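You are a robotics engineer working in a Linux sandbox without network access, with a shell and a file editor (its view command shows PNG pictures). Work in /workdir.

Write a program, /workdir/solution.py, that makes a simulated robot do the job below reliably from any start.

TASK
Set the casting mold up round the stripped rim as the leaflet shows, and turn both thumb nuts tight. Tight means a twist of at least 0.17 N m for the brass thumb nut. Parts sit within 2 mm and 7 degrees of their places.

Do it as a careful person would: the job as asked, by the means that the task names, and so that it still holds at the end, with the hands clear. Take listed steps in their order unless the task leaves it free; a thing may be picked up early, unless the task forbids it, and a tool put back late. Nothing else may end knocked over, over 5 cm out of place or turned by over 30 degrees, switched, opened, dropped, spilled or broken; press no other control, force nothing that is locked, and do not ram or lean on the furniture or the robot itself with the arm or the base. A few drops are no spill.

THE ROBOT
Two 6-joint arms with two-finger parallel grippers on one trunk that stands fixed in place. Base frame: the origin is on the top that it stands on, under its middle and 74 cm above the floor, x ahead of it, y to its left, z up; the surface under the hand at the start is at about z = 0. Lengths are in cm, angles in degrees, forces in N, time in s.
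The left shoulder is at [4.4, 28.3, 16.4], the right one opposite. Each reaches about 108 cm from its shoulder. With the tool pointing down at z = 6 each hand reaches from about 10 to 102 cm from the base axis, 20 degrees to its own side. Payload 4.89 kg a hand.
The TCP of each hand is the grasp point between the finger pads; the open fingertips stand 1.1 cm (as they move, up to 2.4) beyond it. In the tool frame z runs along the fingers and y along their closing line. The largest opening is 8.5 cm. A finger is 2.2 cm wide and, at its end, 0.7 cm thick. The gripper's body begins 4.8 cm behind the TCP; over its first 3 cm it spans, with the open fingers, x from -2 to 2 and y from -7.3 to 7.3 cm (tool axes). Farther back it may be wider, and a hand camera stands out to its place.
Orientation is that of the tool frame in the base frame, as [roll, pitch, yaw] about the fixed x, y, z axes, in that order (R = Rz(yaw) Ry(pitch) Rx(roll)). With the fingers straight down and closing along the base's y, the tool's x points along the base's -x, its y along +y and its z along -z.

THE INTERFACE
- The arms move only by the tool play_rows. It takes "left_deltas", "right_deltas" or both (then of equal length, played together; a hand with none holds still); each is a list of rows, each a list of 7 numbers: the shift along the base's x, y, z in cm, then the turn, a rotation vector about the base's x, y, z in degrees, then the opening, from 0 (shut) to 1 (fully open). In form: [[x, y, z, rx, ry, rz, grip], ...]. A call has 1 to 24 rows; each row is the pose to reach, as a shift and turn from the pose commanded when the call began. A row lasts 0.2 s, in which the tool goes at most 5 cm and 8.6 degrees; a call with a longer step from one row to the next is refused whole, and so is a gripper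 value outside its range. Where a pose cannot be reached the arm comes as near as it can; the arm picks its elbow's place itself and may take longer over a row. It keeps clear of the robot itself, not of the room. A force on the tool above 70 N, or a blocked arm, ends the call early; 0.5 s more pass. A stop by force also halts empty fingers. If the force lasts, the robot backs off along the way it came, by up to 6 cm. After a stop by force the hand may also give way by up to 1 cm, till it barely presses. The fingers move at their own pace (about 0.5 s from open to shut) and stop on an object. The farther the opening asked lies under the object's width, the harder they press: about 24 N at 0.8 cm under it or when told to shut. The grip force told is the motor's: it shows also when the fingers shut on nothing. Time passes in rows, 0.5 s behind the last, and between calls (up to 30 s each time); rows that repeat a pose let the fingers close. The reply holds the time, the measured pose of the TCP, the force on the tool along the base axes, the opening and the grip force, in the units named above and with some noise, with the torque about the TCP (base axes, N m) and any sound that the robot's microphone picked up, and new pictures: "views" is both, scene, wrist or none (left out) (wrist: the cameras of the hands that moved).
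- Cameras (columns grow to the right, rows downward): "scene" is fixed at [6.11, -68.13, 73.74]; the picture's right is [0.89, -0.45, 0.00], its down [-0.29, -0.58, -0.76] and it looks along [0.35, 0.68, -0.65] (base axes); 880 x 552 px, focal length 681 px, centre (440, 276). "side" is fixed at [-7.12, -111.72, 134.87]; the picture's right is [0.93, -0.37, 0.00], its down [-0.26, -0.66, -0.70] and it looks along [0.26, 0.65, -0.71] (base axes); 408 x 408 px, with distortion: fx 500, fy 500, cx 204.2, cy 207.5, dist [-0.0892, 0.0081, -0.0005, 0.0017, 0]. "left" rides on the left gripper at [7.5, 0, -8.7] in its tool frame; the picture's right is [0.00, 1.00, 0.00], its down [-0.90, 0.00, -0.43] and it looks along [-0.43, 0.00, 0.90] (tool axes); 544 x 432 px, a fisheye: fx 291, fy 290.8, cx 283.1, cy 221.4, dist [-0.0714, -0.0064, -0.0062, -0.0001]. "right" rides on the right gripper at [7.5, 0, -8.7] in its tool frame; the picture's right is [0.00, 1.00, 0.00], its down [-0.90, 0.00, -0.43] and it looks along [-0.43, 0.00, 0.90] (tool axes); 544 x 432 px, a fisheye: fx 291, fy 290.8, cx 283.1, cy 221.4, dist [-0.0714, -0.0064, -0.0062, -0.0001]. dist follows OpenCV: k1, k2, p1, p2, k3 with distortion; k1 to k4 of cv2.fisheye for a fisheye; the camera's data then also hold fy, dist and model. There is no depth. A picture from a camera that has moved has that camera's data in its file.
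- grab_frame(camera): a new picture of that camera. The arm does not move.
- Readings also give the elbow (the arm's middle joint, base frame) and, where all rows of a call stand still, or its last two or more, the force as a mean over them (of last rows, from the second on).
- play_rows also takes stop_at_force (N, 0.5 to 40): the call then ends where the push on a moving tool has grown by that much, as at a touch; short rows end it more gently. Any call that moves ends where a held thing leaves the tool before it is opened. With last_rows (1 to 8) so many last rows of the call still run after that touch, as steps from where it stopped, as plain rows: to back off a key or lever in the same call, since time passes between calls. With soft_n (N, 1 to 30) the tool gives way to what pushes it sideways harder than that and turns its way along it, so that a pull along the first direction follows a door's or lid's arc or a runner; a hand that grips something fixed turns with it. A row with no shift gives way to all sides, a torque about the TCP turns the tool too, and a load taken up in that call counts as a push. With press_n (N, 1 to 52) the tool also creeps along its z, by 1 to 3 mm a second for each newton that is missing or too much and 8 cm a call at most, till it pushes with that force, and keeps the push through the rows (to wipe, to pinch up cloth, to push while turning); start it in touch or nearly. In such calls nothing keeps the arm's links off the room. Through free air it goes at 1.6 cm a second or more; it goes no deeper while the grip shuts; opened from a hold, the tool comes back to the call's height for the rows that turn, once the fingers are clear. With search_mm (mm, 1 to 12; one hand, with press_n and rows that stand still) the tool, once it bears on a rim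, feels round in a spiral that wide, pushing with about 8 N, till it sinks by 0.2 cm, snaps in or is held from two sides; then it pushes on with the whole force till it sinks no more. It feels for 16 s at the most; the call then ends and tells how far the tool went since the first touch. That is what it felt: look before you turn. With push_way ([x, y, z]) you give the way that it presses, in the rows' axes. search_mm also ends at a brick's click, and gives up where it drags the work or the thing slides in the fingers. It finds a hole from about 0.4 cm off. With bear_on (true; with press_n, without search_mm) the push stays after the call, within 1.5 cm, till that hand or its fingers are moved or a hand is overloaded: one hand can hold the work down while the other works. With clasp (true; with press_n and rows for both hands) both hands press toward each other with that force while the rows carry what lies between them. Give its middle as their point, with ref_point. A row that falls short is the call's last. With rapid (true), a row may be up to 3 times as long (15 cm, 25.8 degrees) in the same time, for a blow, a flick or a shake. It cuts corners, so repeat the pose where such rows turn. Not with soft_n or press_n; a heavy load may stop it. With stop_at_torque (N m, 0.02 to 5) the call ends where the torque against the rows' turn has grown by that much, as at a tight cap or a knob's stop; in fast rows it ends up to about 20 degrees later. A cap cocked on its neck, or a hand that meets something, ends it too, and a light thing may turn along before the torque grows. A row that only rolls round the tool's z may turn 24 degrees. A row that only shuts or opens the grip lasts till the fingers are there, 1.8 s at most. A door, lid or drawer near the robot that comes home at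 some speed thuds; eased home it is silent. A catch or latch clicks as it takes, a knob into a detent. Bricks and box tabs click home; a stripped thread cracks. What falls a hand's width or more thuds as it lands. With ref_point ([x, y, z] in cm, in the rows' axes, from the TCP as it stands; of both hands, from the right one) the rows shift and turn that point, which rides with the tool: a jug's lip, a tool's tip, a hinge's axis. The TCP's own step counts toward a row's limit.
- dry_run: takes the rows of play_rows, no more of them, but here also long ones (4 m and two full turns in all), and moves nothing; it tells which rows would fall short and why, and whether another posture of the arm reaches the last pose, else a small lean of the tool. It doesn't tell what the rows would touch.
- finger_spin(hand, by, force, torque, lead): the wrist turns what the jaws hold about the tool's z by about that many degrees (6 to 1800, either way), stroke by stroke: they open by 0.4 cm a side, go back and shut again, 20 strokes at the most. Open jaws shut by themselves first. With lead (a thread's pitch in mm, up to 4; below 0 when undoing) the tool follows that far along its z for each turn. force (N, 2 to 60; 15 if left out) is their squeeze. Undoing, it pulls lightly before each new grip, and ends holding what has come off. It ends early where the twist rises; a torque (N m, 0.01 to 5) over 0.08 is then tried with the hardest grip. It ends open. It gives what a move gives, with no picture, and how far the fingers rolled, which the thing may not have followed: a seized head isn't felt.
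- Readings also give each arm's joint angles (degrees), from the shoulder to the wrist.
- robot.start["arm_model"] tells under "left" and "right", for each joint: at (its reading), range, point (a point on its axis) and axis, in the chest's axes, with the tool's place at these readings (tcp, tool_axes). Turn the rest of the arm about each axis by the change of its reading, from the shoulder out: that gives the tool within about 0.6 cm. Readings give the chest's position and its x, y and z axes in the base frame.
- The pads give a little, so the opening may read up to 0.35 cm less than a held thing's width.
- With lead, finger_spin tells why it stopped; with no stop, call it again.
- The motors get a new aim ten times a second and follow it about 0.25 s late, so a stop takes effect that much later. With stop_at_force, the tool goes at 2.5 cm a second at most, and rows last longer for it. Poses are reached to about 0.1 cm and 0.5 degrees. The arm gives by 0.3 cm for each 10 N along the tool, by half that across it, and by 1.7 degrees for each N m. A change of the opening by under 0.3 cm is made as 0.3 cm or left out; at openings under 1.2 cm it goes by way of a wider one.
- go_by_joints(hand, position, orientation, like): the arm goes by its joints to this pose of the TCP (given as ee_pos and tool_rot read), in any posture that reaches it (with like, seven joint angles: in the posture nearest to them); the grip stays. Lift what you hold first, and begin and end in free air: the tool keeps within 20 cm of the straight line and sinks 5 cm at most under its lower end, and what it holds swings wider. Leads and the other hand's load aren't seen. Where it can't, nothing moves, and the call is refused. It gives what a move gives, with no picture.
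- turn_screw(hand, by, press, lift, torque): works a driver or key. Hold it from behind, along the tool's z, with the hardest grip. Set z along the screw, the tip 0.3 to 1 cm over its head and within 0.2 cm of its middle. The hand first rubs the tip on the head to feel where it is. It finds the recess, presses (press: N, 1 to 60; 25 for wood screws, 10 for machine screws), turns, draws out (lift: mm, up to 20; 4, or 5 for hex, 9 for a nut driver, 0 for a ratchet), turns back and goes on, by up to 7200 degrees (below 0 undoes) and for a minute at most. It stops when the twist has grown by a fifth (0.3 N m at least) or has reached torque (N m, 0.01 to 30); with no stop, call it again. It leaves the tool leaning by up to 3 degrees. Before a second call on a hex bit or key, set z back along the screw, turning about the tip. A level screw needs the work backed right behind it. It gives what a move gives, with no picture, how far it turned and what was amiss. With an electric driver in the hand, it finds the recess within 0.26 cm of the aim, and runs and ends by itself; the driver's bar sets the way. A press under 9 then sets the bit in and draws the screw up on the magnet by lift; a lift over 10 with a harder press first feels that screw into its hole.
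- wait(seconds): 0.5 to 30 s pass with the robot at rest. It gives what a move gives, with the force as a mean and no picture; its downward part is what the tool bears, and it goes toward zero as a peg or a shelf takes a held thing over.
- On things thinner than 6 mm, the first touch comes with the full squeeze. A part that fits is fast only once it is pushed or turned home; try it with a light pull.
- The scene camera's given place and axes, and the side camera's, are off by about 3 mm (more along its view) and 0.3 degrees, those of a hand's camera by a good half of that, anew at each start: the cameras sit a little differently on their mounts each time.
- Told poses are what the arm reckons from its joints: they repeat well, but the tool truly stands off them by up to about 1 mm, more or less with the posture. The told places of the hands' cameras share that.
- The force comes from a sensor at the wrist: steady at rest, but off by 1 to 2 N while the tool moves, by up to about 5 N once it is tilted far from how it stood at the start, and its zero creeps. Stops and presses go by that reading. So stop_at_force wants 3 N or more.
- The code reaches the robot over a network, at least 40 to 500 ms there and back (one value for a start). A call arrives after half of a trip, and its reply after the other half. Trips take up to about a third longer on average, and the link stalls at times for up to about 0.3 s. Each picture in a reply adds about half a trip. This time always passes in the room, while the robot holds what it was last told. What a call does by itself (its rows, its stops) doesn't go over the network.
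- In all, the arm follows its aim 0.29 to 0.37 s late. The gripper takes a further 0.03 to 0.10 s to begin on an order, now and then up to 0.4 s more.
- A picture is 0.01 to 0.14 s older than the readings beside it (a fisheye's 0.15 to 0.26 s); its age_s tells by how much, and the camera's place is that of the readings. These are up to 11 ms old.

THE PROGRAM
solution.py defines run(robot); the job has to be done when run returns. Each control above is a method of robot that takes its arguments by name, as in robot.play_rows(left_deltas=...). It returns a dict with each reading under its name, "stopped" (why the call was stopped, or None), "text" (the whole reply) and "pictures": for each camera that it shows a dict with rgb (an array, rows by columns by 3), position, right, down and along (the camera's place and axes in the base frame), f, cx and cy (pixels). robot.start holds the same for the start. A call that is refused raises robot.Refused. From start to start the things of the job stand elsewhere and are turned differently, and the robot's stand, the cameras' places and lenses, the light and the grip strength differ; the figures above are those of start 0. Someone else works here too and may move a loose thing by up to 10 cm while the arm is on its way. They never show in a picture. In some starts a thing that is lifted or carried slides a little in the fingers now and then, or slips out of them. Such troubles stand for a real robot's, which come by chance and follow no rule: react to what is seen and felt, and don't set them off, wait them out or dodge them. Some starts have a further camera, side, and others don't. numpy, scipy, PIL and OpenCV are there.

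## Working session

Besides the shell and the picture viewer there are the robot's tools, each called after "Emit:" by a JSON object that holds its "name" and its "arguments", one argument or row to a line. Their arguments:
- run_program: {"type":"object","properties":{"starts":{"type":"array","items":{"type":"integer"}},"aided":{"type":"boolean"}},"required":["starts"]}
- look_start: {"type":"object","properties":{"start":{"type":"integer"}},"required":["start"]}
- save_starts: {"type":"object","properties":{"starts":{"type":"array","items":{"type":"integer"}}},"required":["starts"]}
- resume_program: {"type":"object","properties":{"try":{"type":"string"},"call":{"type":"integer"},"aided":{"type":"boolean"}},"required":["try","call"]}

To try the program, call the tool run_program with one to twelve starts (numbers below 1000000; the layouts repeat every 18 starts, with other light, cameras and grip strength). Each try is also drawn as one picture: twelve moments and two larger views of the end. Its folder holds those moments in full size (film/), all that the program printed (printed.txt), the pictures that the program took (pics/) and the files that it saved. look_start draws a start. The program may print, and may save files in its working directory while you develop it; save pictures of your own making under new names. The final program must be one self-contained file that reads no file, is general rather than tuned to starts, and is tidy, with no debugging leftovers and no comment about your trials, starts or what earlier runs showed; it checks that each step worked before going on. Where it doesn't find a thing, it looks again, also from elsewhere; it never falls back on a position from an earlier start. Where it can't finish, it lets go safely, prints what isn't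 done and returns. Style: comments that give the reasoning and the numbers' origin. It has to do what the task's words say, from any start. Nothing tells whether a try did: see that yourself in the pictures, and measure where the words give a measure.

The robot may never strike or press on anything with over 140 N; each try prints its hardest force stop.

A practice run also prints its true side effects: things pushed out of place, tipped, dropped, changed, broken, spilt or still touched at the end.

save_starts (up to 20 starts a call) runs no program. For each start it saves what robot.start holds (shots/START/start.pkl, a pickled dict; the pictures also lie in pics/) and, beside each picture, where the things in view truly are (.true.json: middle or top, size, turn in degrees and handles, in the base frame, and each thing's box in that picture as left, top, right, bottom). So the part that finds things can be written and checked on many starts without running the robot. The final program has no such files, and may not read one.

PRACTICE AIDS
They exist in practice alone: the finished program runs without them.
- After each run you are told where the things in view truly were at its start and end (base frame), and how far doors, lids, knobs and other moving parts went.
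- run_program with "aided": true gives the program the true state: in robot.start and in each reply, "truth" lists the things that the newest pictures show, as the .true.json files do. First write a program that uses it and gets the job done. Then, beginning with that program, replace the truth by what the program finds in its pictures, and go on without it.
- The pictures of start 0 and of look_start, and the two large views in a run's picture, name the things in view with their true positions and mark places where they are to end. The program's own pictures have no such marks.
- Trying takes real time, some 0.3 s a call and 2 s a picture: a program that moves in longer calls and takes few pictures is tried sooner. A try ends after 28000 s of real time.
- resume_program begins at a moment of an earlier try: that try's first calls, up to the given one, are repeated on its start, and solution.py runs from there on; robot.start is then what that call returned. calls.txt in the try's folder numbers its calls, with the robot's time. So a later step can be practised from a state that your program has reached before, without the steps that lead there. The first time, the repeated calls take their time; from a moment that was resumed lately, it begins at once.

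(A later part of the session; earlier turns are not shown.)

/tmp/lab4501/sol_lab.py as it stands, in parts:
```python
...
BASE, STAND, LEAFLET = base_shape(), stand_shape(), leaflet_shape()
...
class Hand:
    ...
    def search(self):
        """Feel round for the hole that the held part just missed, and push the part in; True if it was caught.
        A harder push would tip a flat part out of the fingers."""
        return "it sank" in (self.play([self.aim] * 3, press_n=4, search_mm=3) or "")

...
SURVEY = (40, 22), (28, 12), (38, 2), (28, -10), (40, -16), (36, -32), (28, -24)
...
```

Emit:
{"name": "run_program", "arguments": {
  "starts": [0,6,15,12],
  "aided": true
}}

```text
start 0: the program ran to its end; ended at 923 s after 313 calls; force stops 0; side effects: none; picture: runs/019_start0/film.png
truly, at the start (base frame, cm): green pattern plate middle [44.3, 14.5, 1.5], turned -90.0 degrees; stripped master rim middle [21.8, -15.7, 1.5], turned -12.0 degrees; red pouring cone middle [16.3, 14.7, 1.6], turned 160.0 degrees; yellow register dome middle [26.2, -14.3, 1.4], turned -117.0 degrees; yellow register dome middle [16.6, -9.9, 0.8], turned 77.0 degrees; long mold wall middle [32.0, 22.5, 3.2], turned -90.0 degrees; short mold wall middle [25.2, 22.5, 3.2], turned -90.0 degrees; long mold wall middle [35.4, 22.5, 3.2], turned -90.0 degrees; short mold wall middle [28.6, 22.5, 3.2], turned -90.0 degrees; black clamp frame middle [42.8, -27.0, 1.0], turned -90.0 degrees; brass thumb nut middle [24.8, -26.2, 1.3], turned 124.0 degrees; brass thumb nut middle [34.9, -28.2, 1.3], turned -136.0 degrees; casting mold leaflet middle [60.9, -4.0, 13.9], turned -90.0 degrees; slotted wall stand middle [30.3, 22.5, 1.3], turned -90.0 degrees;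 shipping label middle [25.5, -48.0, 7.5], turned -90.0 degrees; mold base middle [38.3, -4.0, 4.4], turned -90.0 degrees
truly, at the end (base frame, cm): green pattern plate middle [38.2, -3.9, 2.7], turned -89.0 degrees; stripped master rim middle [38.2, -3.5, 3.9], turned -16.0 degrees; red pouring cone middle [38.3, -7.0, 4.6], turned 155.0 degrees; yellow register dome middle [36.4, -0.7, 3.8], turned -17.0 degrees; long mold wall middle [34.9, -3.9, 4.0], turned -89.0 degrees; short mold wall middle [38.2, -9.2, 4.0], turned -179.0 degrees; long mold wall middle [41.5, -3.9, 4.0], turned -89.0 degrees; short mold wall middle [38.1, 1.4, 4.0], turned 0.0 degrees; black clamp frame middle [38.1, -4.0, 6.6], turned -89.0 degrees; brass thumb nut middle [38.3, -10.9, 7.7], turned -17.0 degrees; brass thumb nut middle [38.0, 3.1, 7.7], turned 43.0 degrees; mold base middle [38.2, -3.9, 4.4], turned -89.0 degrees; blue project board middle [44.8, -4.0, 0.3], turned -90.0 degrees; casting mold leaflet middle [60.9, -4.0, 13.9], turned -90.0 degrees; brown carton back bottom flap middle [-0.9, -82.5, 1.1], turned to 0.0 degrees (shut 90.0, open 0.0); label feeder middle [28.1, -48.0, 3.8], turned -90.0 degrees
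truly, parts that move: brown carton back top flap turns from 90 (shut) to 0 (open) degrees: 0 at the start, 0 to 0 on the way, 0 at the end; brown carton back wall turns from 90 (shut) to 0 (open) degrees: 178 at the start, 178 to 178 on the way, 178 at the end; brown carton left bottom flap turns from 90 (shut) to 0 (open) degrees: 0 at the start, 0 to 0 on the way, 0 at the end; brown carton back bottom flap turns from 90 (shut) to 0 (open) degrees: 0 at the start, 0 to 0 on the way, 0 at the end
 -0.09 -0.01] short 0.01 (38.18 -4.07 7.58 | 179.8 -0.8 89.7)
== 9 frame clock 418.9 view 79 cpu 30
  base 80 (38.26 -3.98 0.61 | -0.0 0.0 -90.0) 0.62
  find 80 FRAME guesses 2 ['1.21/0.73 t0', '1.20/0.73 t0']
  part (38.21 -4.04 6.16 | -0.2 -0.1 -90.2) over seat 0.05
== 10 nut clock 425.8 view 82 cpu 31
  find 83 NUT guesses 2 ['1.39/0.86 t0', '1.34/0.91free t4']
  part (34.89 -28.18 0.58 | -0.0 0.0 0.0) over seat inf
  grip left (34.91 -28.15 3.34 | -179.8 0.1 69.3) width 2.4 2.48 [-0.3 -0.2  0.1] up None
  in hand 86 [-0.02 -0.04 -0.  ] tilt 0.9 ['77/102', '23/102', '23/101', '29/102']
  base 86 (38.28 -3.99 0.61 | 0.0 -0.0 -90.0) 0.59
  down [-0.04  0.03 -0.6 ] short -0.00 (38.20 2.95 10.36 | -179.7 1.1 -90.2)
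== 10 nut clock 457.2 view 86 cpu 32
  base 87 (38.25 -4.00 0.59 | 0.0 0.0 -89.8) 0.68
  find 87 NUT guesses 2 ['1.29/0.79 t0', '1.28/0.79 t0']
  part (38.26 3.01 7.60 | -0.3 0.7 -89.8) over seat 0.62
  spin 1050.0 None (38.15 3.04 10.25 | 179.2 0.1 -4.3) 3.75
  spin 900.0 None (38.07 3.09 10.02 | 179.4 0.3 -4.0) 3.75
  spin 447.0 the twist at the wrist rose to the torque asked for (37.96 3.07 9.87 | 179.9 -0.7 -126.4) 3.69
== 10 nut clock 668.5 view 89 cpu 32
  base 90 (38.13 -3.89 0.58 | 0.0 0.1 -88.8) 0.71
  find 90 NUT guesses 2 ['1.33/0.86 t2', '1.32/0.85 t2']
  part (38.08 3.12 7.06 | 2.3 1.2 -88.7) over seat 0.07
== 11 nut clock 675.4 view 92 cpu 33
  find 93 NUT guesses 2 ['1.32/0.83 t0', '1.25/0.86free t3']
  part (24.80 -26.17 0.63 | 0.0 -0.0 0.0) over seat inf
  grip left (24.79 -26.20 3.44 | -179.9 0.0 -151.3) width 2.4 2.48 [-0.4 -0.4  0.2] up None
  in hand 96 [0.03 0.01 0.07] tilt 0.2 ['79/102', '78/102', '23/102', '40/102']
  base 96 (38.13 -3.89 0.60 | -0.0 0.0 -88.9) 0.60
  down [-0.02  0.02 -0.55] short -0.05 (38.28 -10.92 10.43 | -179.9 -0.1 91.1)
== 11 nut clock 704.4 view 96 cpu 33
  base 97 (38.14 -3.87 0.59 | -0.0 -0.0 -88.8) 0.74
  find 97 NUT guesses 2 ['1.36/0.83 t2', '1.34/0.82 t2']
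  part (38.31 -10.91 7.58 | 0.5 -2.1 -88.8) over seat 0.58
  spin 1050.0 None (38.23 -10.87 10.27 | 179.1 -0.2 -15.6) 3.75
  spin 900.0 None (38.24 -10.88 10.02 | 178.8 -0.1 -15.1) 3.75
  spin 447.0 the twist at the wrist rose to the torque asked for (38.21 -10.89 9.89 | -179.5 -1.2 -126.2) 3.69
== 11 nut clock 914.5 view 99 cpu 34
  base 100 (38.13 -3.94 0.60 | -0.0 0.0 -89.2) 0.74
  find 100 NUT guesses 2 ['1.36/0.84 t3', '1.36/0.84 t3']
  part (38.32 -10.87 7.08 | 2.5 2.5 -89.1) over seat 0.08
The mold is set up and both nuts are tight.

start 6: the program ran to its end; ended at 862 s after 332 calls; force stops 0; side effects: none; picture: runs/019_start6/film.png
truly, at the start (base frame, cm): green pattern plate middle [44.4, 25.4, 1.5], turned 118.0 degrees; stripped master rim middle [41.6, -18.8, 1.5], turned -22.0 degrees; red pouring cone middle [35.6, -26.4, 2.2], turned -62.0 degrees; yellow register dome middle [31.1, 6.2, 1.4], turned 36.0 degrees; yellow register dome middle [36.2, -19.2, 1.4], turned -70.0 degrees; long mold wall middle [32.0, 22.5, 3.2], turned -90.0 degrees; short mold wall middle [25.2, 22.5, 3.2], turned -90.0 degrees; long mold wall middle [35.4, 22.5, 3.2], turned -90.0 degrees; short mold wall middle [28.6, 22.5, 3.2], turned -90.0 degrees; black clamp frame middle [19.4, -27.5, 1.0], turned -87.0 degrees; brass thumb nut middle [42.9, -27.8, 1.3], turned 28.0 degrees; brass thumb nut middle [18.6, -15.0, 1.3], turned 127.0 degrees; casting mold leaflet middle [60.9, -4.0, 13.9], turned -90.0 degrees; blue project board middle [44.8, -4.0, 0.3], turned -90.0 degrees; mold base middle [38.3, -4.0, 4.4], turned -90.0 degrees; slotted wall stand middle [30.3, 22.5, 1.3], turned -90.0 degrees
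truly, at the end (base frame, cm): green pattern plate middle [38.2, -4.0, 2.7], turned -89.0 degrees; stripped master rim middle [38.2, -3.6, 3.9], turned 5.0 degrees; red pouring cone middle [38.2, -7.1, 4.6], turned 170.0 degrees; yellow register dome middle [40.0, -0.8, 3.8], turned 47.0 degrees; yellow register dome middle [36.4, -0.8, 3.8], turned 9.0 degrees; long mold wall middle [34.9, -4.0, 4.0], turned -89.0 degrees; short mold wall middle [38.2, -9.2, 4.0], turned -179.0 degrees; long mold wall middle [41.5, -3.9, 4.0], turned -89.0 degrees; short mold wall middle [38.1, 1.4, 4.0], turned 1.0 degrees; black clamp frame middle [38.2, -3.8, 6.6], turned -89.0 degrees; brass thumb nut middle [38.3, -10.9, 7.7], turned -73.0 degrees; brass thumb nut middle [38.1, 3.1, 7.7], turned -55.0 degrees; mold base middle [38.2, -3.9, 4.4], turned -89.0 degrees; blue project board middle [44.8, -4.0, 0.3], turned -90.0 degrees; casting mold leaflet middle [60.9, -4.0, 13.9], turned -90.0 degrees; slotted wall stand middle [30.3, 22.5, 1.3], turned -90.0 degrees
truly, parts that move: brown carton back bottom flap turns from 90 (shut) to 0 (open) degrees: 0 at the start, 0 to 0 on the way, 0 at the end; brown carton back wall turns from 90 (shut) to 0 (open) degrees: 178 at the start, 178 to 178 on the way, 178 at the end; brown carton left top flap turns from 90 (shut) to 0 (open) degrees: 0 at the start, 0 to 0 on the way, 0 at the end
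 -0.07 -1.69] short 1.69 (38.23 -3.98 9.25 | 179.9 -1.0 89.6)
== 9 frame clock 436.7 view 85 cpu 31
  base 86 (38.34 -4.02 0.62 | 0.0 0.0 -90.1) 0.77
  find 86 FRAME guesses 2 ['1.36/0.86 t0', '1.36/0.86 t0']
  part (38.40 -3.93 6.26 | -0.1 0.1 -90.1) over seat 0.04
== 10 nut clock 443.4 view 88 cpu 32
  find 89 NUT guesses 2 ['1.37/0.90 t0', '1.29/0.92free t1']
  part (18.64 -15.03 0.62 | -0.0 0.0 -0.1) over seat inf
  grip left (18.66 -14.99 3.36 | -179.7 0.0 66.8) width 2.4 2.48 [0.3 0.2 1.1] up None
  in hand 92 [ 0.04 -0.02  0.02] tilt 0.2 ['79/103', '68/103', '46/103', '63/103']
  base 92 (38.28 -4.06 0.63 | -0.0 -0.0 -90.1) 0.62
  down [-0.07  0.02 -0.57] short -0.03 (38.26 3.00 10.36 | -179.8 0.1 -90.4)
== 10 nut clock 473.9 view 92 cpu 33
  base 93 (38.30 -4.07 0.60 | -0.0 -0.0 -90.0) 0.79
  find 93 NUT guesses 2 ['1.32/0.82 t1', '1.31/0.81 t1']
  part (38.30 2.95 7.67 | 0.7 0.4 -90.0) over seat 0.67
  spin 1050.0 None (38.20 3.08 10.18 | 179.2 0.2 -4.2) 3.76
  spin 900.0 None (38.12 3.08 9.90 | -179.8 0.5 -3.8) 3.76
  spin 226.0 the twist at the wrist rose to the torque asked for (38.13 3.09 9.80 | -179.7 -0.6 170.4) 3.72
== 10 nut clock 648.3 view 95 cpu 33
  base 96 (38.21 -3.94 0.60 | -0.0 0.0 -89.3) 0.82
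  find 96 NUT guesses 2 ['1.32/0.84 t2', '1.32/0.84 t2']
  part (38.17 3.07 7.07 | 2.7 -0.1 -89.3) over seat 0.07
== 11 nut clock 655.0 view 98 cpu 34
  find 99 NUT guesses 2 ['1.39/0.90 t0', '1.28/0.89free t1']
  part (42.94 -27.81 0.65 | -0.0 -0.0 -0.0) over seat inf
  grip left (42.90 -27.81 3.43 | -179.9 -0.2 163.7) width 2.4 2.4 [0.3 0.2 1.3] up None
  in hand 102 [ 0.01  0.05 -0.04] tilt 0.1 ['72/92', '50/100', '46/98', '68/100']
  base 102 (38.28 -3.92 0.62 | -0.0 0.0 -89.4) 0.59
  down [-0.03 -0.03 -0.67] short 0.07 (38.28 -10.93 10.43 | 179.9 -0.1 90.7)
== 11 nut clock 681.4 view 102 cpu 35
  base 103 (38.24 -3.92 0.62 | -0.0 -0.0 -89.3) 0.78
  find 103 NUT guesses 2 ['1.38/0.87 t2', '1.37/0.86 t2']
  part (38.35 -11.00 7.61 | 0.4 -2.4 -89.3) over seat 0.59
  spin 1050.0 None (38.28 -10.92 10.12 | -179.4 -0.1 -15.4) 3.8
  spin 900.0 None (38.26 -10.90 9.99 | 179.5 -0.2 -15.0) 3.8
  spin 226.0 the twist at the wrist rose to the torque asked for (38.25 -10.93 9.88 | -179.8 0.0 151.4) 3.72
== 11 nut clock 854.0 view 105 cpu 35
  base 106 (38.20 -3.98 0.63 | -0.1 0.0 -89.5) 0.82
  find 106 NUT guesses 2 ['1.33/0.83 t1', '1.32/0.83 t2']
  part (38.32 -11.00 7.04 | 1.7 -1.1 -89.5) over seat 0.01
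The mold is set up and both nuts are tight.

start 15: the program ran to its end; ended at 987 s after 448 calls; force stops 0; side effects: none; picture: runs/019_start15/film.png
truly, at the start (base frame, cm): green pattern plate middle [43.3, 10.8, 1.5], turned 19.0 degrees; stripped master rim middle [29.4, -10.2, 1.5], turned 124.0 degrees; red pouring cone middle [16.1, 0.5, 1.0], turned 79.0 degrees; yellow register dome middle [32.6, 13.7, 1.4], turned -127.0 degrees; yellow register dome middle [20.7, -12.3, 1.4], turned -132.0 degrees; long mold wall middle [32.0, 22.5, 3.2], turned -90.0 degrees; short mold wall middle [25.2, 22.5, 3.2], turned -90.0 degrees; long mold wall middle [35.4, 22.5, 3.2], turned -90.0 degrees; short mold wall middle [28.6, 22.5, 3.2], turned -90.0 degrees; black clamp frame middle [42.8, -27.0, 1.0], turned -90.0 degrees; brass thumb nut middle [35.4, -23.3, 1.3], turned -84.0 degrees; brass thumb nut middle [34.9, -30.9, 1.3], turned 93.0 degrees; casting mold leaflet middle [60.9, -4.0, 13.9], turned -90.0 degrees; blue project board middle [44.8, -4.0, 0.3], turned -90.0 degrees; mold base middle [38.3, -4.0, 4.4], turned -90.0 degrees; teal club t-shirt middle [30.5, 49.1, 4.1], its own corners (two of the hem, then the upper outer ends) [[16.9, 53.5, 0.2], [30.5, 50.9, 0.1], [21.9, 41.4, 0.3], [23.5, 57.0, 0.1]], the middle of its top edge [44.4, 48.2, 0.9], 13% lying open
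truly, at the end (base frame, cm): green pattern plate middle [38.0, -3.8, 2.7], turned -89.0 degrees; stripped master rim middle [38.0, -3.5, 3.9], turned 82.0 degrees; red pouring cone middle [38.1, -6.9, 4.6], turned 138.0 degrees; yellow register dome middle [39.8, -0.6, 3.8], turned -141.0 degrees; yellow register dome middle [36.2, -0.7, 3.8], turned 128.0 degrees; long mold wall middle [34.8, -3.9, 4.0], turned -89.0 degrees; short mold wall middle [38.2, -9.2, 4.0], turned -179.0 degrees; long mold wall middle [41.4, -3.8, 4.0], turned -89.0 degrees; short mold wall middle [38.0, 1.4, 4.0], turned 1.0 degrees; black clamp frame middle [38.1, -3.9, 6.6], turned -89.0 degrees; brass thumb nut middle [38.0, 3.1, 7.7], turned 81.0 degrees; brass thumb nut middle [38.2, -10.9, 7.7], turned 55.0 degrees; mold base middle [38.1, -3.9, 4.4], turned -89.0 degrees; blue project board middle [44.8, -4.0, 0.3], turned -90.0 degrees; casting mold leaflet middle [60.9, -4.0, 13.9], turned -90.0 degrees; slotted wall stand middle [30.2, 22.5, 1.3], turned -90.0 degrees
truly, parts that move: brown carton back wall turns from 90 (shut) to 0 (open) degrees: 178 at the start, 178 to 178 on the way, 178 at the end; brown carton back bottom flap turns from 90 (shut) to 0 (open) degrees: 0 at the start, 0 to 0 on the way, 0 at the end; brown carton left top flap turns from 90 (shut) to 0 (open) degrees: 0 at the start, 0 to 0 on the way, 0 at the end
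 '23/92', '31/98', '34/99']
  base 107 (38.23 -3.98 0.66 | 0.0 0.0 -90.0) 0.61
  down [-0.01  0.01 -0.62] short 0.02 (38.24 2.94 10.47 | 179.8 0.0 -90.2)
== 10 nut clock 590.8 view 107 cpu 44
  base 108 (38.22 -3.97 0.60 | -0.0 0.0 -89.8) 0.71
  find 108 NUT guesses 2 ['1.30/0.81 t1', '1.29/0.80 t1']
  part (38.24 3.04 7.64 | 1.4 0.6 -89.8) over seat 0.64
  spin 1050.0 None (38.25 3.00 10.19 | -179.5 0.3 -4.7) 3.72
  spin 900.0 None (38.11 3.07 9.94 | -179.1 -0.2 -5.0) 3.72
  spin 205.0 the twist at the wrist rose to the torque asked for (38.06 3.02 9.89 | 179.3 -1.0 126.5) 3.65
== 10 nut clock 758.9 view 110 cpu 44
  base 111 (38.12 -3.83 0.60 | -0.1 0.0 -88.8) 0.69
  find 111 NUT guesses 2 ['1.29/0.83 t2', '1.29/0.83 t2']
  part (38.03 3.15 7.09 | 2.3 -0.4 -88.8) over seat 0.09
== 11 nut clock 765.2 view 113 cpu 45
  find 114 NUT guesses 2 ['1.40/0.87 t0', '1.33/0.90free t4']
  part (34.88 -30.88 0.62 | -0.0 0.0 0.1) over seat inf
  grip left (34.89 -30.88 3.42 | 179.7 0.0 105.6) width 2.4 2.43 [ 0.  -0.5  1. ] up None
nut: the left hand: stopped in row 9 (left hand): the held thing left the tool; the commanded pose is now the measured one
== 11 nut clock 781.9 view 116 cpu 45
  base 117 (38.12 -3.86 0.61 | 0.0 -0.0 -88.9) 0.62
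  find 117 NUT guesses 7 ['1.27/0.82 t0', '1.19/0.88free t6']
  find 120 NUT guesses 2 ['1.35/0.84 t0', '1.29/0.87free t3']
  part (36.90 -19.24 0.63 | -0.0 0.0 0.1) over seat inf
  grip left (36.98 -19.21 3.43 | -179.8 0.1 92.7) width 2.4 2.43 [ 0.4 -0.4  1. ] up None
  in hand 123 [-0.03 -0.02  0.01] tilt 0.3 ['78/93', '26/92', '39/96', '39/102']
  base 123 (38.13 -3.86 0.64 | -0.0 0.0 -88.9) 0.66
  down [-0.01 -0.02 -0.59] short -0.01 (38.27 -10.83 10.43 | -179.9 -0.0 91.4)
== 11 nut clock 811.6 view 123 cpu 47
  base 124 (38.11 -3.87 0.61 | -0.0 -0.0 -88.9) 0.73
  find 124 NUT guesses 2 ['1.38/0.87 t1', '1.38/0.87 t1']
  find 124 LONG_WALL guesses 6 ['none: 0.63 0.19 col 0.88 bad 2 flat 0']
  part (38.26 -10.90 7.58 | -0.0 -1.7 -88.9) over seat 0.56
  spin 1050.0 None (38.25 -10.90 10.12 | 179.8 0.0 -16.5) 3.76
  spin 900.0 None (38.29 -10.95 9.88 | -179.5 0.4 -17.0) 3.72
  spin 230.0 the twist at the wrist rose to the torque asked for (38.19 -10.92 9.85 | 179.5 -0.4 159.9) 3.72
== 11 nut clock 979.5 view 126 cpu 48
  base 127 (38.08 -3.89 0.64 | -0.1 -0.0 -89.2) 0.78
  find 127 NUT guesses 2 ['1.34/0.85 t3', '1.32/0.84 t3']
  part (38.24 -10.88 7.07 | 3.0 -0.8 -89.2) over seat 0.02
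The mold is set up and both nuts are tight.

start 12: the program ran to its end; ended at 961 s after 332 calls; force stops 0; side effects: none; picture: runs/019_start12/film.png
truly, at the start (base frame, cm): green pattern plate middle [44.3, 14.5, 1.5], turned -90.0 degrees; stripped master rim middle [16.9, -15.1, 1.3], turned 143.0 degrees; red pouring cone middle [25.2, -18.0, 2.2], turned 137.0 degrees; yellow register dome middle [30.5, -17.7, 1.4], turned -19.0 degrees; yellow register dome middle [24.1, -8.9, 1.4], turned -54.0 degrees; long mold wall middle [32.0, 22.5, 3.2], turned -90.0 degrees; short mold wall middle [25.2, 22.5, 3.2], turned -90.0 degrees; long mold wall middle [35.4, 22.5, 3.2], turned -90.0 degrees; short mold wall middle [28.6, 22.5, 3.2], turned -90.0 degrees; black clamp frame middle [42.8, -27.0, 1.0], turned -90.0 degrees; brass thumb nut middle [41.3, -16.3, 1.3], turned 100.0 degrees; brass thumb nut middle [18.0, -7.2, 1.3], turned -131.0 degrees; casting mold leaflet middle [60.9, -4.0, 13.9], turned -90.0 degrees; blue project board middle [44.8, -4.0, 0.3], turned -90.0 degrees; mold base middle [38.3, -4.0, 4.4], turned -90.0 degrees; slotted wall stand middle [30.3, 22.5, 1.3], turned -90.0 degrees
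truly, at the end (base frame, cm): green pattern plate middle [38.2, -3.9, 2.7], turned -89.0 degrees; stripped master rim middle [38.2, -3.5, 3.9], turned 103.0 degrees; red pouring cone middle [38.2, -7.0, 4.6], turned -29.0 degrees; yellow register dome middle [36.3, -0.7, 3.8], turned 54.0 degrees; yellow register dome middle [40.0, -0.7, 3.8], turned -77.0 degrees; long mold wall middle [34.9, -3.9, 4.0], turned -89.0 degrees; short mold wall middle [38.2, -9.2, 4.0], turned 180.0 degrees; long mold wall middle [41.5, -3.9, 4.0], turned -89.0 degrees; short mold wall middle [38.1, 1.4, 4.0], turned 0.0 degrees; black clamp frame middle [38.1, -3.9, 6.6], turned -89.0 degrees; brass thumb nut middle [38.1, 3.1, 7.7], turned -101.0 degrees; brass thumb nut middle [38.2, -10.9, 7.7], turned 161.0 degrees; mold base middle [38.2, -3.9, 4.4], turned -89.0 degrees; blue project board middle [44.8, -4.0, 0.3], turned -90.0 degrees; casting mold leaflet middle [60.9, -4.0, 13.9], turned -90.0 degrees; brown carton back bottom flap middle [-0.9, -82.5, 1.1], turned to 0.0 degrees (shut 90.0, open 0.0)
truly, parts that move: brown carton back bottom flap turns from 90 (shut) to 0 (open) degrees: 0 at the start, 0 to 0 on the way, 0 at the end; brown carton back wall turns from 90 (shut) to 0 (open) degrees: 178 at the start, 178 to 178 on the way, 178 at the end; brown carton front bottom flap turns from 90 (shut) to 0 (open) degrees: 0 at the start, 0 to 0 on the way, 0 at the end
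= 9 frame clock 463.3 view 85 cpu 62
  base 86 (38.20 -3.92 0.58 | -0.0 0.1 -89.8) 0.79
  find 86 FRAME guesses 2 ['1.38/0.89 t0', '1.38/0.88 t0']
  part (38.21 -3.90 6.25 | 0.0 -0.1 -89.7) over seat 0.07
== 10 nut clock 469.5 view 88 cpu 63
  find 89 NUT guesses 2 ['1.39/0.92 t0', '1.30/0.93free t2']
  part (41.25 -16.24 0.64 | -0.0 0.0 -0.1) over seat inf
  grip left (41.22 -16.23 3.42 | 179.9 -0.2 85.3) width 2.4 2.4 [-0.1 -0.7  2.5] up None
  in hand 92 [-0.02  0.06 -0.01] tilt 0.5 ['74/89', '45/94', '34/96', '50/103']
  base 92 (38.24 -3.97 0.59 | -0.0 -0.0 -89.9) 0.69
  down [-0.02  0.04 -0.66] short 0.06 (38.25 3.00 10.43 | -179.8 0.3 -89.5)
== 10 nut clock 498.0 view 92 cpu 64
  base 93 (38.26 -3.97 0.56 | -0.0 -0.0 -89.7) 0.80
  find 93 NUT guesses 2 ['1.35/0.85 t1', '1.35/0.85 t1']
  part (38.24 3.06 7.63 | 1.1 1.4 -89.7) over seat 0.67
  spin 1050.0 None (38.24 3.06 10.23 | 179.2 -0.3 -4.9) 3.77
  spin 900.0 None (38.17 3.11 9.97 | 179.4 0.1 -5.1) 3.77
  spin 583.0 None (38.16 3.14 9.71 | -179.8 -0.3 155.3) 3.77
  spin 1.0 the twist at the wrist rose to the torque asked for (38.17 3.14 9.70 | -179.8 -0.3 151.1) 3.65
== 10 nut clock 727.9 view 95 cpu 65
  base 96 (38.14 -3.86 0.57 | -0.0 -0.0 -89.1) 0.82
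  find 96 NUT guesses 2 ['1.36/0.88 t1', '1.35/0.88 t2']
  part (38.05 3.15 7.07 | 1.8 -0.2 -89.1) over seat 0.10
== 11 nut clock 734.1 view 98 cpu 65
  find 99 NUT guesses 3 ['1.39/0.91 t0', '1.27/0.88free t1']
  part (17.96 -7.15 0.63 | 0.0 -0.0 -0.0) over seat inf
  grip left (17.99 -7.20 3.43 | -179.8 0.0 135.5) width 2.4 2.47 [-0.6 -1.2  0.4] up None
  in hand 102 [-0.05 -0.03 -0.02] tilt 0.2 ['81/102', '48/102', '47/102', '58/102']
  base 102 (38.16 -3.86 0.58 | -0.0 -0.0 -89.0) 0.66
  down [ 0.01  0.03 -0.7 ] short 0.10 (38.34 -10.85 10.46 | -179.8 0.2 91.1)
== 11 nut clock 757.6 view 102 cpu 66
  base 103 (38.15 -3.83 0.60 | -0.0 -0.0 -89.0) 0.83
  find 103 NUT guesses 2 ['1.38/0.89 t1', '1.37/0.88 t1']
  part (38.30 -10.87 7.62 | 0.5 -1.8 -89.0) over seat 0.62
  spin 1050.0 None (38.35 -10.85 10.20 | 179.3 -0.4 -16.3) 3.77
  spin 900.0 None (38.30 -10.85 9.94 | 179.3 -0.1 -16.3) 3.77
  spin 467.0 the twist at the wrist rose to the torque asked for (38.25 -10.84 9.73 | -180.0 -0.7 -96.1) 3.77
== 11 nut clock 952.7 view 105 cpu 66
  base 106 (38.10 -3.87 0.60 | -0.0 0.0 -89.3) 0.89
  find 106 NUT guesses 2 ['1.35/0.87 t1', '1.35/0.86 t1']
  part (38.20 -10.88 7.08 | 1.2 0.7 -89.3) over seat 0.08
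The mold is set up and both nuts are tight.
```

View /workdir/runs/019_start0/film.png

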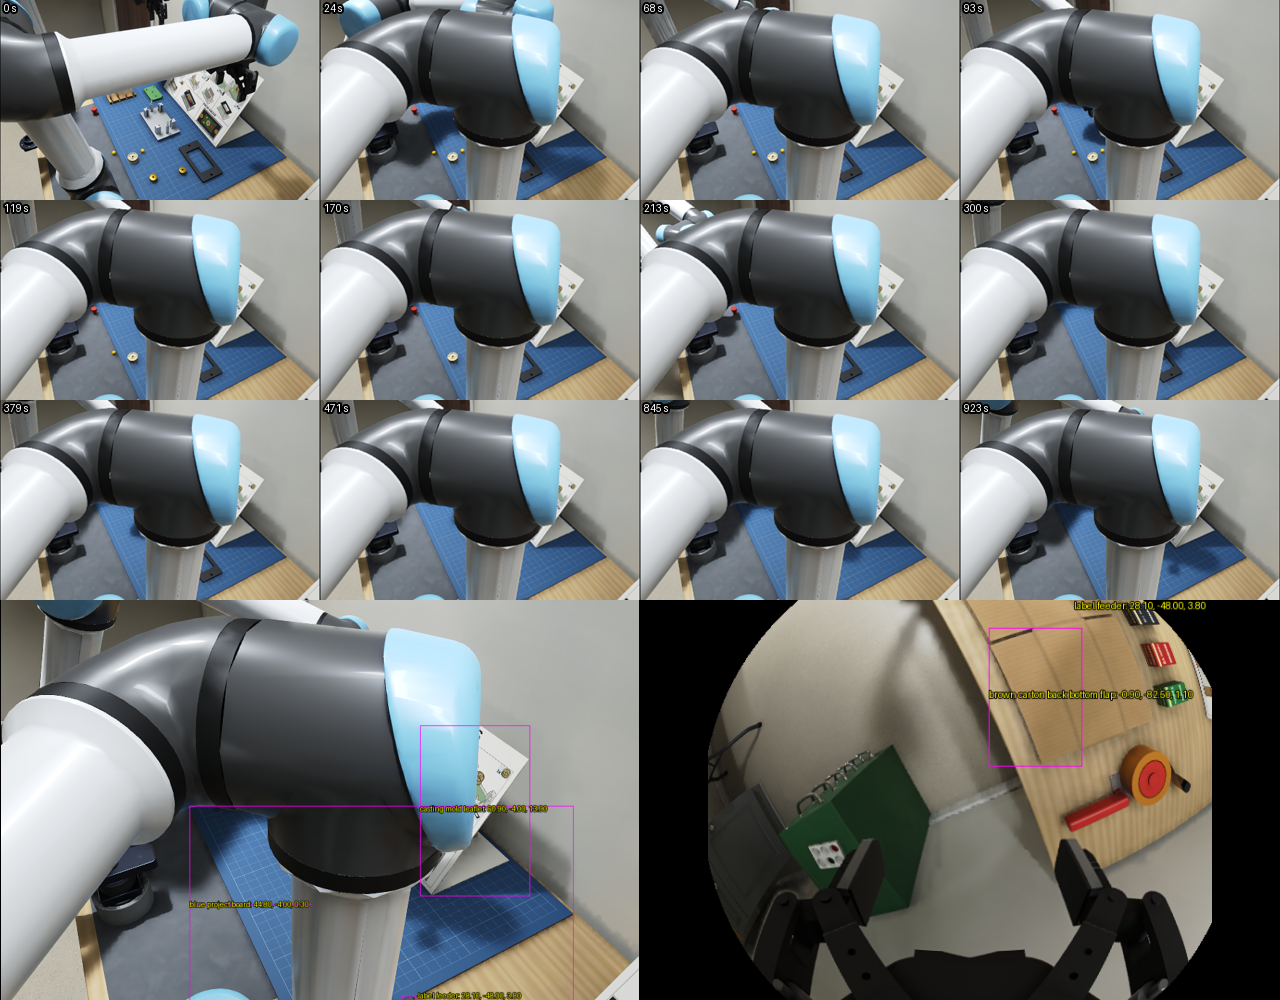

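```bash
cd /workdir; cat > dev/sum.sh <<'E'
#!/bin/bash
# compact log of a run: troubles, searches, put-downs, poor fits
for d in /workdir/runs/$1_start*; do echo "--- $(basename $d)"; python3 - $d <<'P'
import sys,re
out=[]
for l in open(sys.argv[1]+'/printed.txt'):
    l=l.rstrip()
    if l.startswith('=='): out.append('\n'+' '.join(l.split()[1:3])[:9]+'@'+l.split('view ')[1].split()[0]+':')
    elif l.startswith('  find'):
        m=re.search(r"guesses (\d+) \['([^']*)'",l); out.append(' F%s[%s]'%(m.group(1),m.group(2)) if m else l)
    elif l.startswith('  base'):
        if float(l.split()[-1])<0.55: out.append(' BASE'+l.split()[-1])
    elif l.startswith('  part'):
        if 'inf' not in l: out.append(' over'+l.split()[-1])
        else: out.append(' at(%s)'%' '.join('%.1f'%float(x) for x in l.split('(')[1].split()[:3]))
    elif l.startswith('  grip'): out.append(' %s w%s'%(l.split()[1][0].upper(),l.split('width ')[1].split()[1])+('' if l.endswith('None') else ' up'+l.split('up ')[1].replace(' ','')))
    elif l.startswith('  in hand'): out.append(' hand'+re.sub(r' +',' ',l[l.index('['):l.index(']')+1]))
    elif l.startswith('  down'): out.append(' short'+l.split('short ')[1].split()[0])
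    elif l.startswith('  search'): out.append(' SEARCH'+re.sub(r' +',' ',l[8:]))
    elif l.startswith('  spin'): out.append(' spin'+l.split()[1]+('T' if 'torque' in l else ''))
    elif l.startswith('  put down'): out.append(' put(%s)'%' '.join(l.split('(')[1].split()[:2]))
    elif l.startswith('  touched'): out.append(' touch'+l.split()[2])
    elif l.startswith('bench'): out.append(' SURVEY')
    elif l.startswith('   '): pass
    elif l.startswith('mount'): out.append(' mount'+l.split()[-1])
    else: out.append(' <<%s>>'%l.strip()[:110])
txt=''.join(out).split('\n'); res=[]
for t in txt:
    if res and t.split('@')[0]==res[-1].split('@')[0] and '<<' not in res[-1]: res[-1]+=' |'+t.split(':',1)[1]
    else: res.append(t)
print('\n'.join(r for r in res if r and (len(sys.argv)>2 or True)))
P
done
E
chmod +x dev/sum.sh; dev/sum.sh 019; grep finger_spin runs/019_start12/trace.txt | cut -c1-900 | sed -n 3,4p
```

```text
--- 019_start0
0 plate@0: mount0.81 SURVEY F2[1.47/0.88 t0] at(44.3 14.5 0.6) L w5.92 hand[-0. 0.04 0.05] short-0.09 | F2[1.33/0.74 t0] over0.13
1 dome@19: F2[1.32/0.83 t0] at(26.1 -14.3 0.6) L w1.36 hand[0. 0. 0.] short-0.05 | F2[1.49/0.88 t0] over0.02
2 dome@26: F2[1.48/0.88 t0] at(16.6 -9.8 0.0) L w1.36 hand[0.02 0.03 0.1 ] short-0.07 | F2[1.43/0.88 t1] over0.04
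3 rim@33: F2[1.44/0.87 t0] at(21.8 -15.6 0.7) L w3.41 hand[0.04 0.02 0.06] short0.12 | F2[1.44/0.89 t1] over0.17
4 cone@40: F2[1.42/0.80 t0] at(16.3 14.7 0.1) L w2.36 hand[ 0.04 0.03 -0.04] short0.07 | F2[1.25/0.75 t0] over0.07
5 short@47: F3[1.22/0.76 t0] at(28.6 22.5 1.0) L w5.67 hand[-0.03 -0.06 0.01] short-0.04 | F2[1.33/0.79 t1] over0.01
6 short@54: F3[1.37/0.89 t0] at(25.2 22.5 1.0) L w5.67 hand[-0.01 0.03 0.35] short-0.33 | F2[1.32/0.80 t1] over0.01
7 long@61: F3[1.40/0.84 t0] at(35.4 22.5 1.0) L w0.47 hand[ 0.03 0.03 -0.03] short0.03 | F2[1.44/0.90 t1] over0.06
8 long@68: F3[1.45/0.89 t0] at(32.0 22.5 1.0) L w0.47 hand[0.03 0.04 0.01] short-0.03 | F2[1.30/0.80 t1] over0.01
9 frame@75: F2[1.28/0.80 t0] at(42.8 -27.0 0.6) L w8.21 hand[ 0.04 0.01 -0.04] short0.01 | F2[1.21/0.73 t0] over0.05
10 nut@82: F2[1.39/0.86 t0] at(34.9 -28.2 0.6) L w2.48 hand[-0.02 -0.04 -0. ] short-0.00 | F2[1.29/0.79 t0] over0.62 spin1050.0 spin900.0 spin447.0T | F2[1.33/0.86 t2] over0.07
11 nut@92: F2[1.32/0.83 t0] at(24.8 -26.2 0.6) L w2.48 hand[0.03 0.01 0.07] short-0.05 | F2[1.36/0.83 t2] over0.58 spin1050.0 spin900.0 spin447.0T | F2[1.36/0.84 t3] over0.08 <<The mold is set up and both nuts are tight.>>
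--- 019_start12
0 plate@0: mount0.87 SURVEY F2[1.48/0.87 t0] at(44.2 14.6 0.5) L w5.93 hand[-0.05 -0.07 -0.05] short-0.04 | F2[1.34/0.74 t1] over0.08
1 dome@19: F2[1.54/0.95 t0] at(24.1 -8.9 0.7) L w1.39 hand[-0.01 -0.07 -0.04] short0.02 | F2[1.48/0.90 t1] over0.05
2 dome@26: F2[1.54/0.95 t0] at(30.5 -17.6 0.7) L w1.37 hand[-0.04 -0.05 0. ] short-0.06 | F2[1.53/0.93 t0] over0.05
3 rim@33: F94[1.39/0.94free t13] at(17.0 -15.1 0.5) L w2.64 <<rim: the fingers didn't get it>>
3 rim@36: F4[1.54/0.93 t0] F2[1.46/0.94 t0] at(11.0 -10.2 0.1) L w3.53 hand[-0.01 -0.03 0.03] short0.12 | F2[1.41/0.93 t1] over0.12
4 cone@46: F2[1.45/0.84 t0] at(25.2 -17.9 0.7) L w2.35 hand[0.02 0.06 0.01] short0.13 | F2[1.40/0.91 t1] over0.08
5 short@53: F3[1.28/0.94 t0] at(28.5 22.5 1.0) L w5.69 hand[-0.12 0.05 0.02] short3.15 SEARCH [-0.06 -0.05 -0.74] short 0.04 False 5.69 | F2[1.30/0.84 t0] over0.00
6 short@60: F3[1.16/0.91 t0] at(25.1 22.5 1.0) L w5.71 hand[-0.09 -0.04 0.02] short3.29 SEARCH [ 0.01 -0.01 -0.85] short 0.15 True 5.71 | F2[1.30/0.85 t1] over0.00
7 long@67: F3[1.43/0.95 t0] at(35.3 22.6 1.0) L w0.53 hand[ 0.01 -0.02 -0.04] short0.01 | F2[1.43/0.93 t0] over0.02
8 long@74: F3[1.18/0.90 t0] at(31.9 22.5 1.0) L w0.53 hand[ 0. -0.04 0.22] short-0.19 | F2[1.41/0.92 t1] over0.02
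9 frame@81: F2[1.43/0.92 t0] at(42.8 -26.9 0.7) L w8.21 hand[-0.04 -0.09 0. ] short0.06 | F2[1.38/0.89 t0] over0.07
10 nut@88: F2[1.39/0.92 t0] at(41.2 -16.2 0.6) L w2.4 hand[-0.02 0.06 -0.01] short0.06 | F2[1.35/0.85 t1] over0.67 spin1050.0 spin900.0 spin583.0 spin1.0T | F2[1.36/0.88 t1] over0.10
11 nut@98: F3[1.39/0.91 t0] at(18.0 -7.2 0.6) L w2.47 hand[-0.05 -0.03 -0.02] short0.10 | F2[1.38/0.89 t1] over0.62 spin1050.0 spin900.0 spin467.0T | F2[1.35/0.87 t1] over0.08 <<The mold is set up and both nuts are tight.>>
--- 019_start15
0 plate@0: mount0.82 SURVEY F2[1.46/0.85 t0] at(43.3 10.8 0.6) L w5.93 <<plate: the left hand: stopped in row 4 (left hand): the held thing left the tool; the commanded pose is now th>>
0 plate@15: F4[1.51/0.90 t0] at(43.1 10.9 0.5) L w5.93 <<plate: the left hand: stopped in row 22 (left hand): the held thing left the tool; the commanded pose is now t>>
0 plate@18: F6[1.43/0.85 t180] F2[1.39/0.81 t180] at(45.2 9.9 2.3) L w5.93 up[1.0.0.] <<solution.py:1703: UserWarning: Gimbal lock detected. Setting third angle to zero since it is not possible to u>> <<self.put_down(hold.up)>> put(44.94 16.40) touch0.26
0 plate@24: F2[1.19/0.71 t90] at(45.0 16.7 5.5) L w5.93 up[0.0.1.] put(45.00 23.00) touch0.00 | F2[1.36/0.76 t0] at(44.9 22.9 0.6) L w5.93 hand[-0.05 0.05 0.01] short3.97 SEARCH [-0.05 0.05 -0.21] short 0.21 True 5.93 | F2[1.40/0.80 t0] over0.06
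1 dome@34: F2[1.41/0.84 t0] at(32.6 13.7 0.6) L w1.37 hand[-0.04 0.04 -0.09] short-0.01 | F2[1.46/0.85 t1] over0.02
2 dome@41: F2[1.42/0.88 t0] at(20.7 -12.3 0.7) L w1.41 hand[0.01 0.03 0.09] short0.54 SEARCH [0.16 0.11 0.05] short -0.05 True 1.41 | F2[1.37/0.82 t1] over0.05
3 rim@48: F2[1.41/0.86 t0] at(29.4 -10.2 0.7) L w3.53 hand[-0.03 -0.03 0.04] short0.10 | F2[1.44/0.90 t1] over0.16
4 cone@55: F2[1.33/0.73 t80] at(17.6 0.5 0.8) L w2.32 up[0.984807750.0.17364818] put(23.58 0.96) touch0.01 | F2[1.30/0.71 t80] at(23.6 1.0 1.4) L w2.32 up[0.0.1.] put(22.00 1.00) touch0.02 | F2[1.43/0.84 t0] at(22.0 1.0 0.6) L w2.32 hand[ 0.04 -0. -0.08] short0.07 | F2[1.31/0.81 t1] over0.09
5 short@68: F3[1.17/0.80 t0] at(28.6 22.5 1.0) L w5.66 hand[0. 0.05 0.02] short0.07 | F2[1.34/0.79 t1] over0.02
6 short@75: F3[1.26/0.89 t0] at(25.2 22.5 1.0) L w5.66 hand[-0.13 0. 0.07] short-0.08 | F2[1.39/0.87 t1] over0.03
7 long@82: F3[1.32/0.83 t0] at(35.4 22.5 1.0) L w0.49 hand[-0.02 0.02 0.93] short0.05 | F2[1.44/0.91 t1] over0.05
8 long@89: F3[1.23/0.79 t0] at(31.9 22.5 1.0) L w0.49 hand[-0.09 -0.01 0.3 ] short-0.30 | F2[1.41/0.87 t1] over0.01
9 frame@96: F2[1.38/0.85 t0] at(42.8 -27.0 0.6) L w8.21 hand[ 0. -0.01 -0.03] short-0.08 | F2[1.25/0.74 t0] over0.06
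10 nut@103: F2[1.40/0.88 t0] at(35.4 -23.3 0.7) L w2.47 hand[-0.03 0.02 -0.01] short0.02 | F2[1.30/0.81 t1] over0.64 spin1050.0 spin900.0 spin205.0T | F2[1.29/0.83 t2] over0.09
11 nut@113: F2[1.40/0.87 t0] at(34.9 -30.9 0.6) L w2.43 <<nut: the left hand: stopped in row 9 (left hand): the held thing left the tool; the commanded pose is now the >>
11 nut@116: F7[1.27/0.82 t0] F2[1.35/0.84 t0] at(36.9 -19.2 0.6) L w2.43 hand[-0.03 -0.02 0.01] short-0.01 | F2[1.38/0.87 t1] F6[none: 0.63 0.19 col 0.88 bad 2 flat 0] over0.56 spin1050.0 spin900.0 spin230.0T | F2[1.34/0.85 t3] over0.02 <<The mold is set up and both nuts are tight.>>
--- 019_start6
0 plate@0: mount0.86 SURVEY F2[1.47/0.86 t0] at(44.4 25.4 0.6) L w5.92 hand[ 0.05 -0.01 -0.01] short-0.05 | F2[1.41/0.81 t0] over0.03
1 dome@19: F2[1.31/0.75 t0] at(31.1 6.2 0.6) L w0.48 <<dome: the fingers didn't get it>>
1 dome@22: F4[1.55/0.96 t0] F2[1.49/0.92 t0] at(39.1 10.0 0.6) L w1.36 hand[-0.06 -0. -0.12] short0.04 | F2[1.55/0.93 t1] over0.03
2 dome@32: F2[1.54/0.96 t0] at(36.2 -19.2 0.7) L w1.36 hand[ 0. -0.01 0.09] short-0.03 | F2[1.54/0.92 t1] over0.03
3 rim@39: F2[1.51/0.91 t0] at(41.6 -18.9 0.7) L w3.44 hand[-0.02 -0.04 0. ] short0.04 | F2[1.45/0.91 t1] over0.13
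4 cone@46: F2[1.39/0.82 t0] at(35.6 -26.4 0.7) L w2.32 hand[ 0.01 0.05 -0.06] short0.13 | F2[1.37/0.87 t0] over0.09
5 short@53: F3[1.24/0.85 t0] at(28.6 22.5 1.0) L w5.68 hand[-0.01 -0.04 0.11] short3.25 SEARCH [-0.06 -0.01 -0.62] short -0.08 True 5.68 | F2[1.39/0.87 t1] over0.03
6 short@60: F3[1.30/0.92 t0] at(25.2 22.5 1.0) L w5.68 hand[-0.1 0.03 0.51] short-0.29 | F2[1.38/0.88 t2] over0.00
7 long@67: F3[1.40/0.85 t0] at(35.4 22.4 1.0) L w0.48 hand[-0.02 0.02 0.18] short-0.16 | F2[1.38/0.86 t0] over0.02
8 long@74: F3[1.38/0.90 t0] at(32.0 22.5 1.0) L w0.48 hand[-0.01 0.08 1.03] short0.01 | F2[1.39/0.88 t1] over0.01
9 frame@81: F2[1.33/0.85 t0] at(19.4 -27.5 0.6) L w8.2 hand[-0. 0.05 -0.06] short1.69 | F2[1.36/0.86 t0] over0.04
10 nut@88: F2[1.37/0.90 t0] at(18.6 -15.0 0.6) L w2.48 hand[ 0.04 -0.02 0.02] short-0.03 | F2[1.32/0.82 t1] over0.67 spin1050.0 spin900.0 spin226.0T | F2[1.32/0.84 t2] over0.07
11 nut@98: F2[1.39/0.90 t0] at(42.9 -27.8 0.7) L w2.4 hand[ 0.01 0.05 -0.04] short0.07 | F2[1.38/0.87 t2] over0.59 spin1050.0 spin900.0 spin226.0T | F2[1.33/0.83 t1] over0.01 <<The mold is set up and both nuts are tight.>>
194 714.8 left finger_spin {'hand': 'left', 'by': 1080, 'lead': 1.0, 'torque': 0.25} (38.16 3.14 9.71 | -179.8 -0.3 155.3) 3.77 [-0.9 -0.4  1.1] ['fingers rolled: 583.0', 'strokes: 9']
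195 727.0 left finger_spin {'hand': 'left', 'by': 1080, 'lead': 1.0, 'torque': 0.25} (38.17 3.14 9.70 | -179.8 -0.3 151.1) 3.65 [-0.8 -0.5  0.3] ['fingers rolled: 1.0', 'strokes: 2', 'stopped: the twist at the wrist rose to the torque asked for']
```

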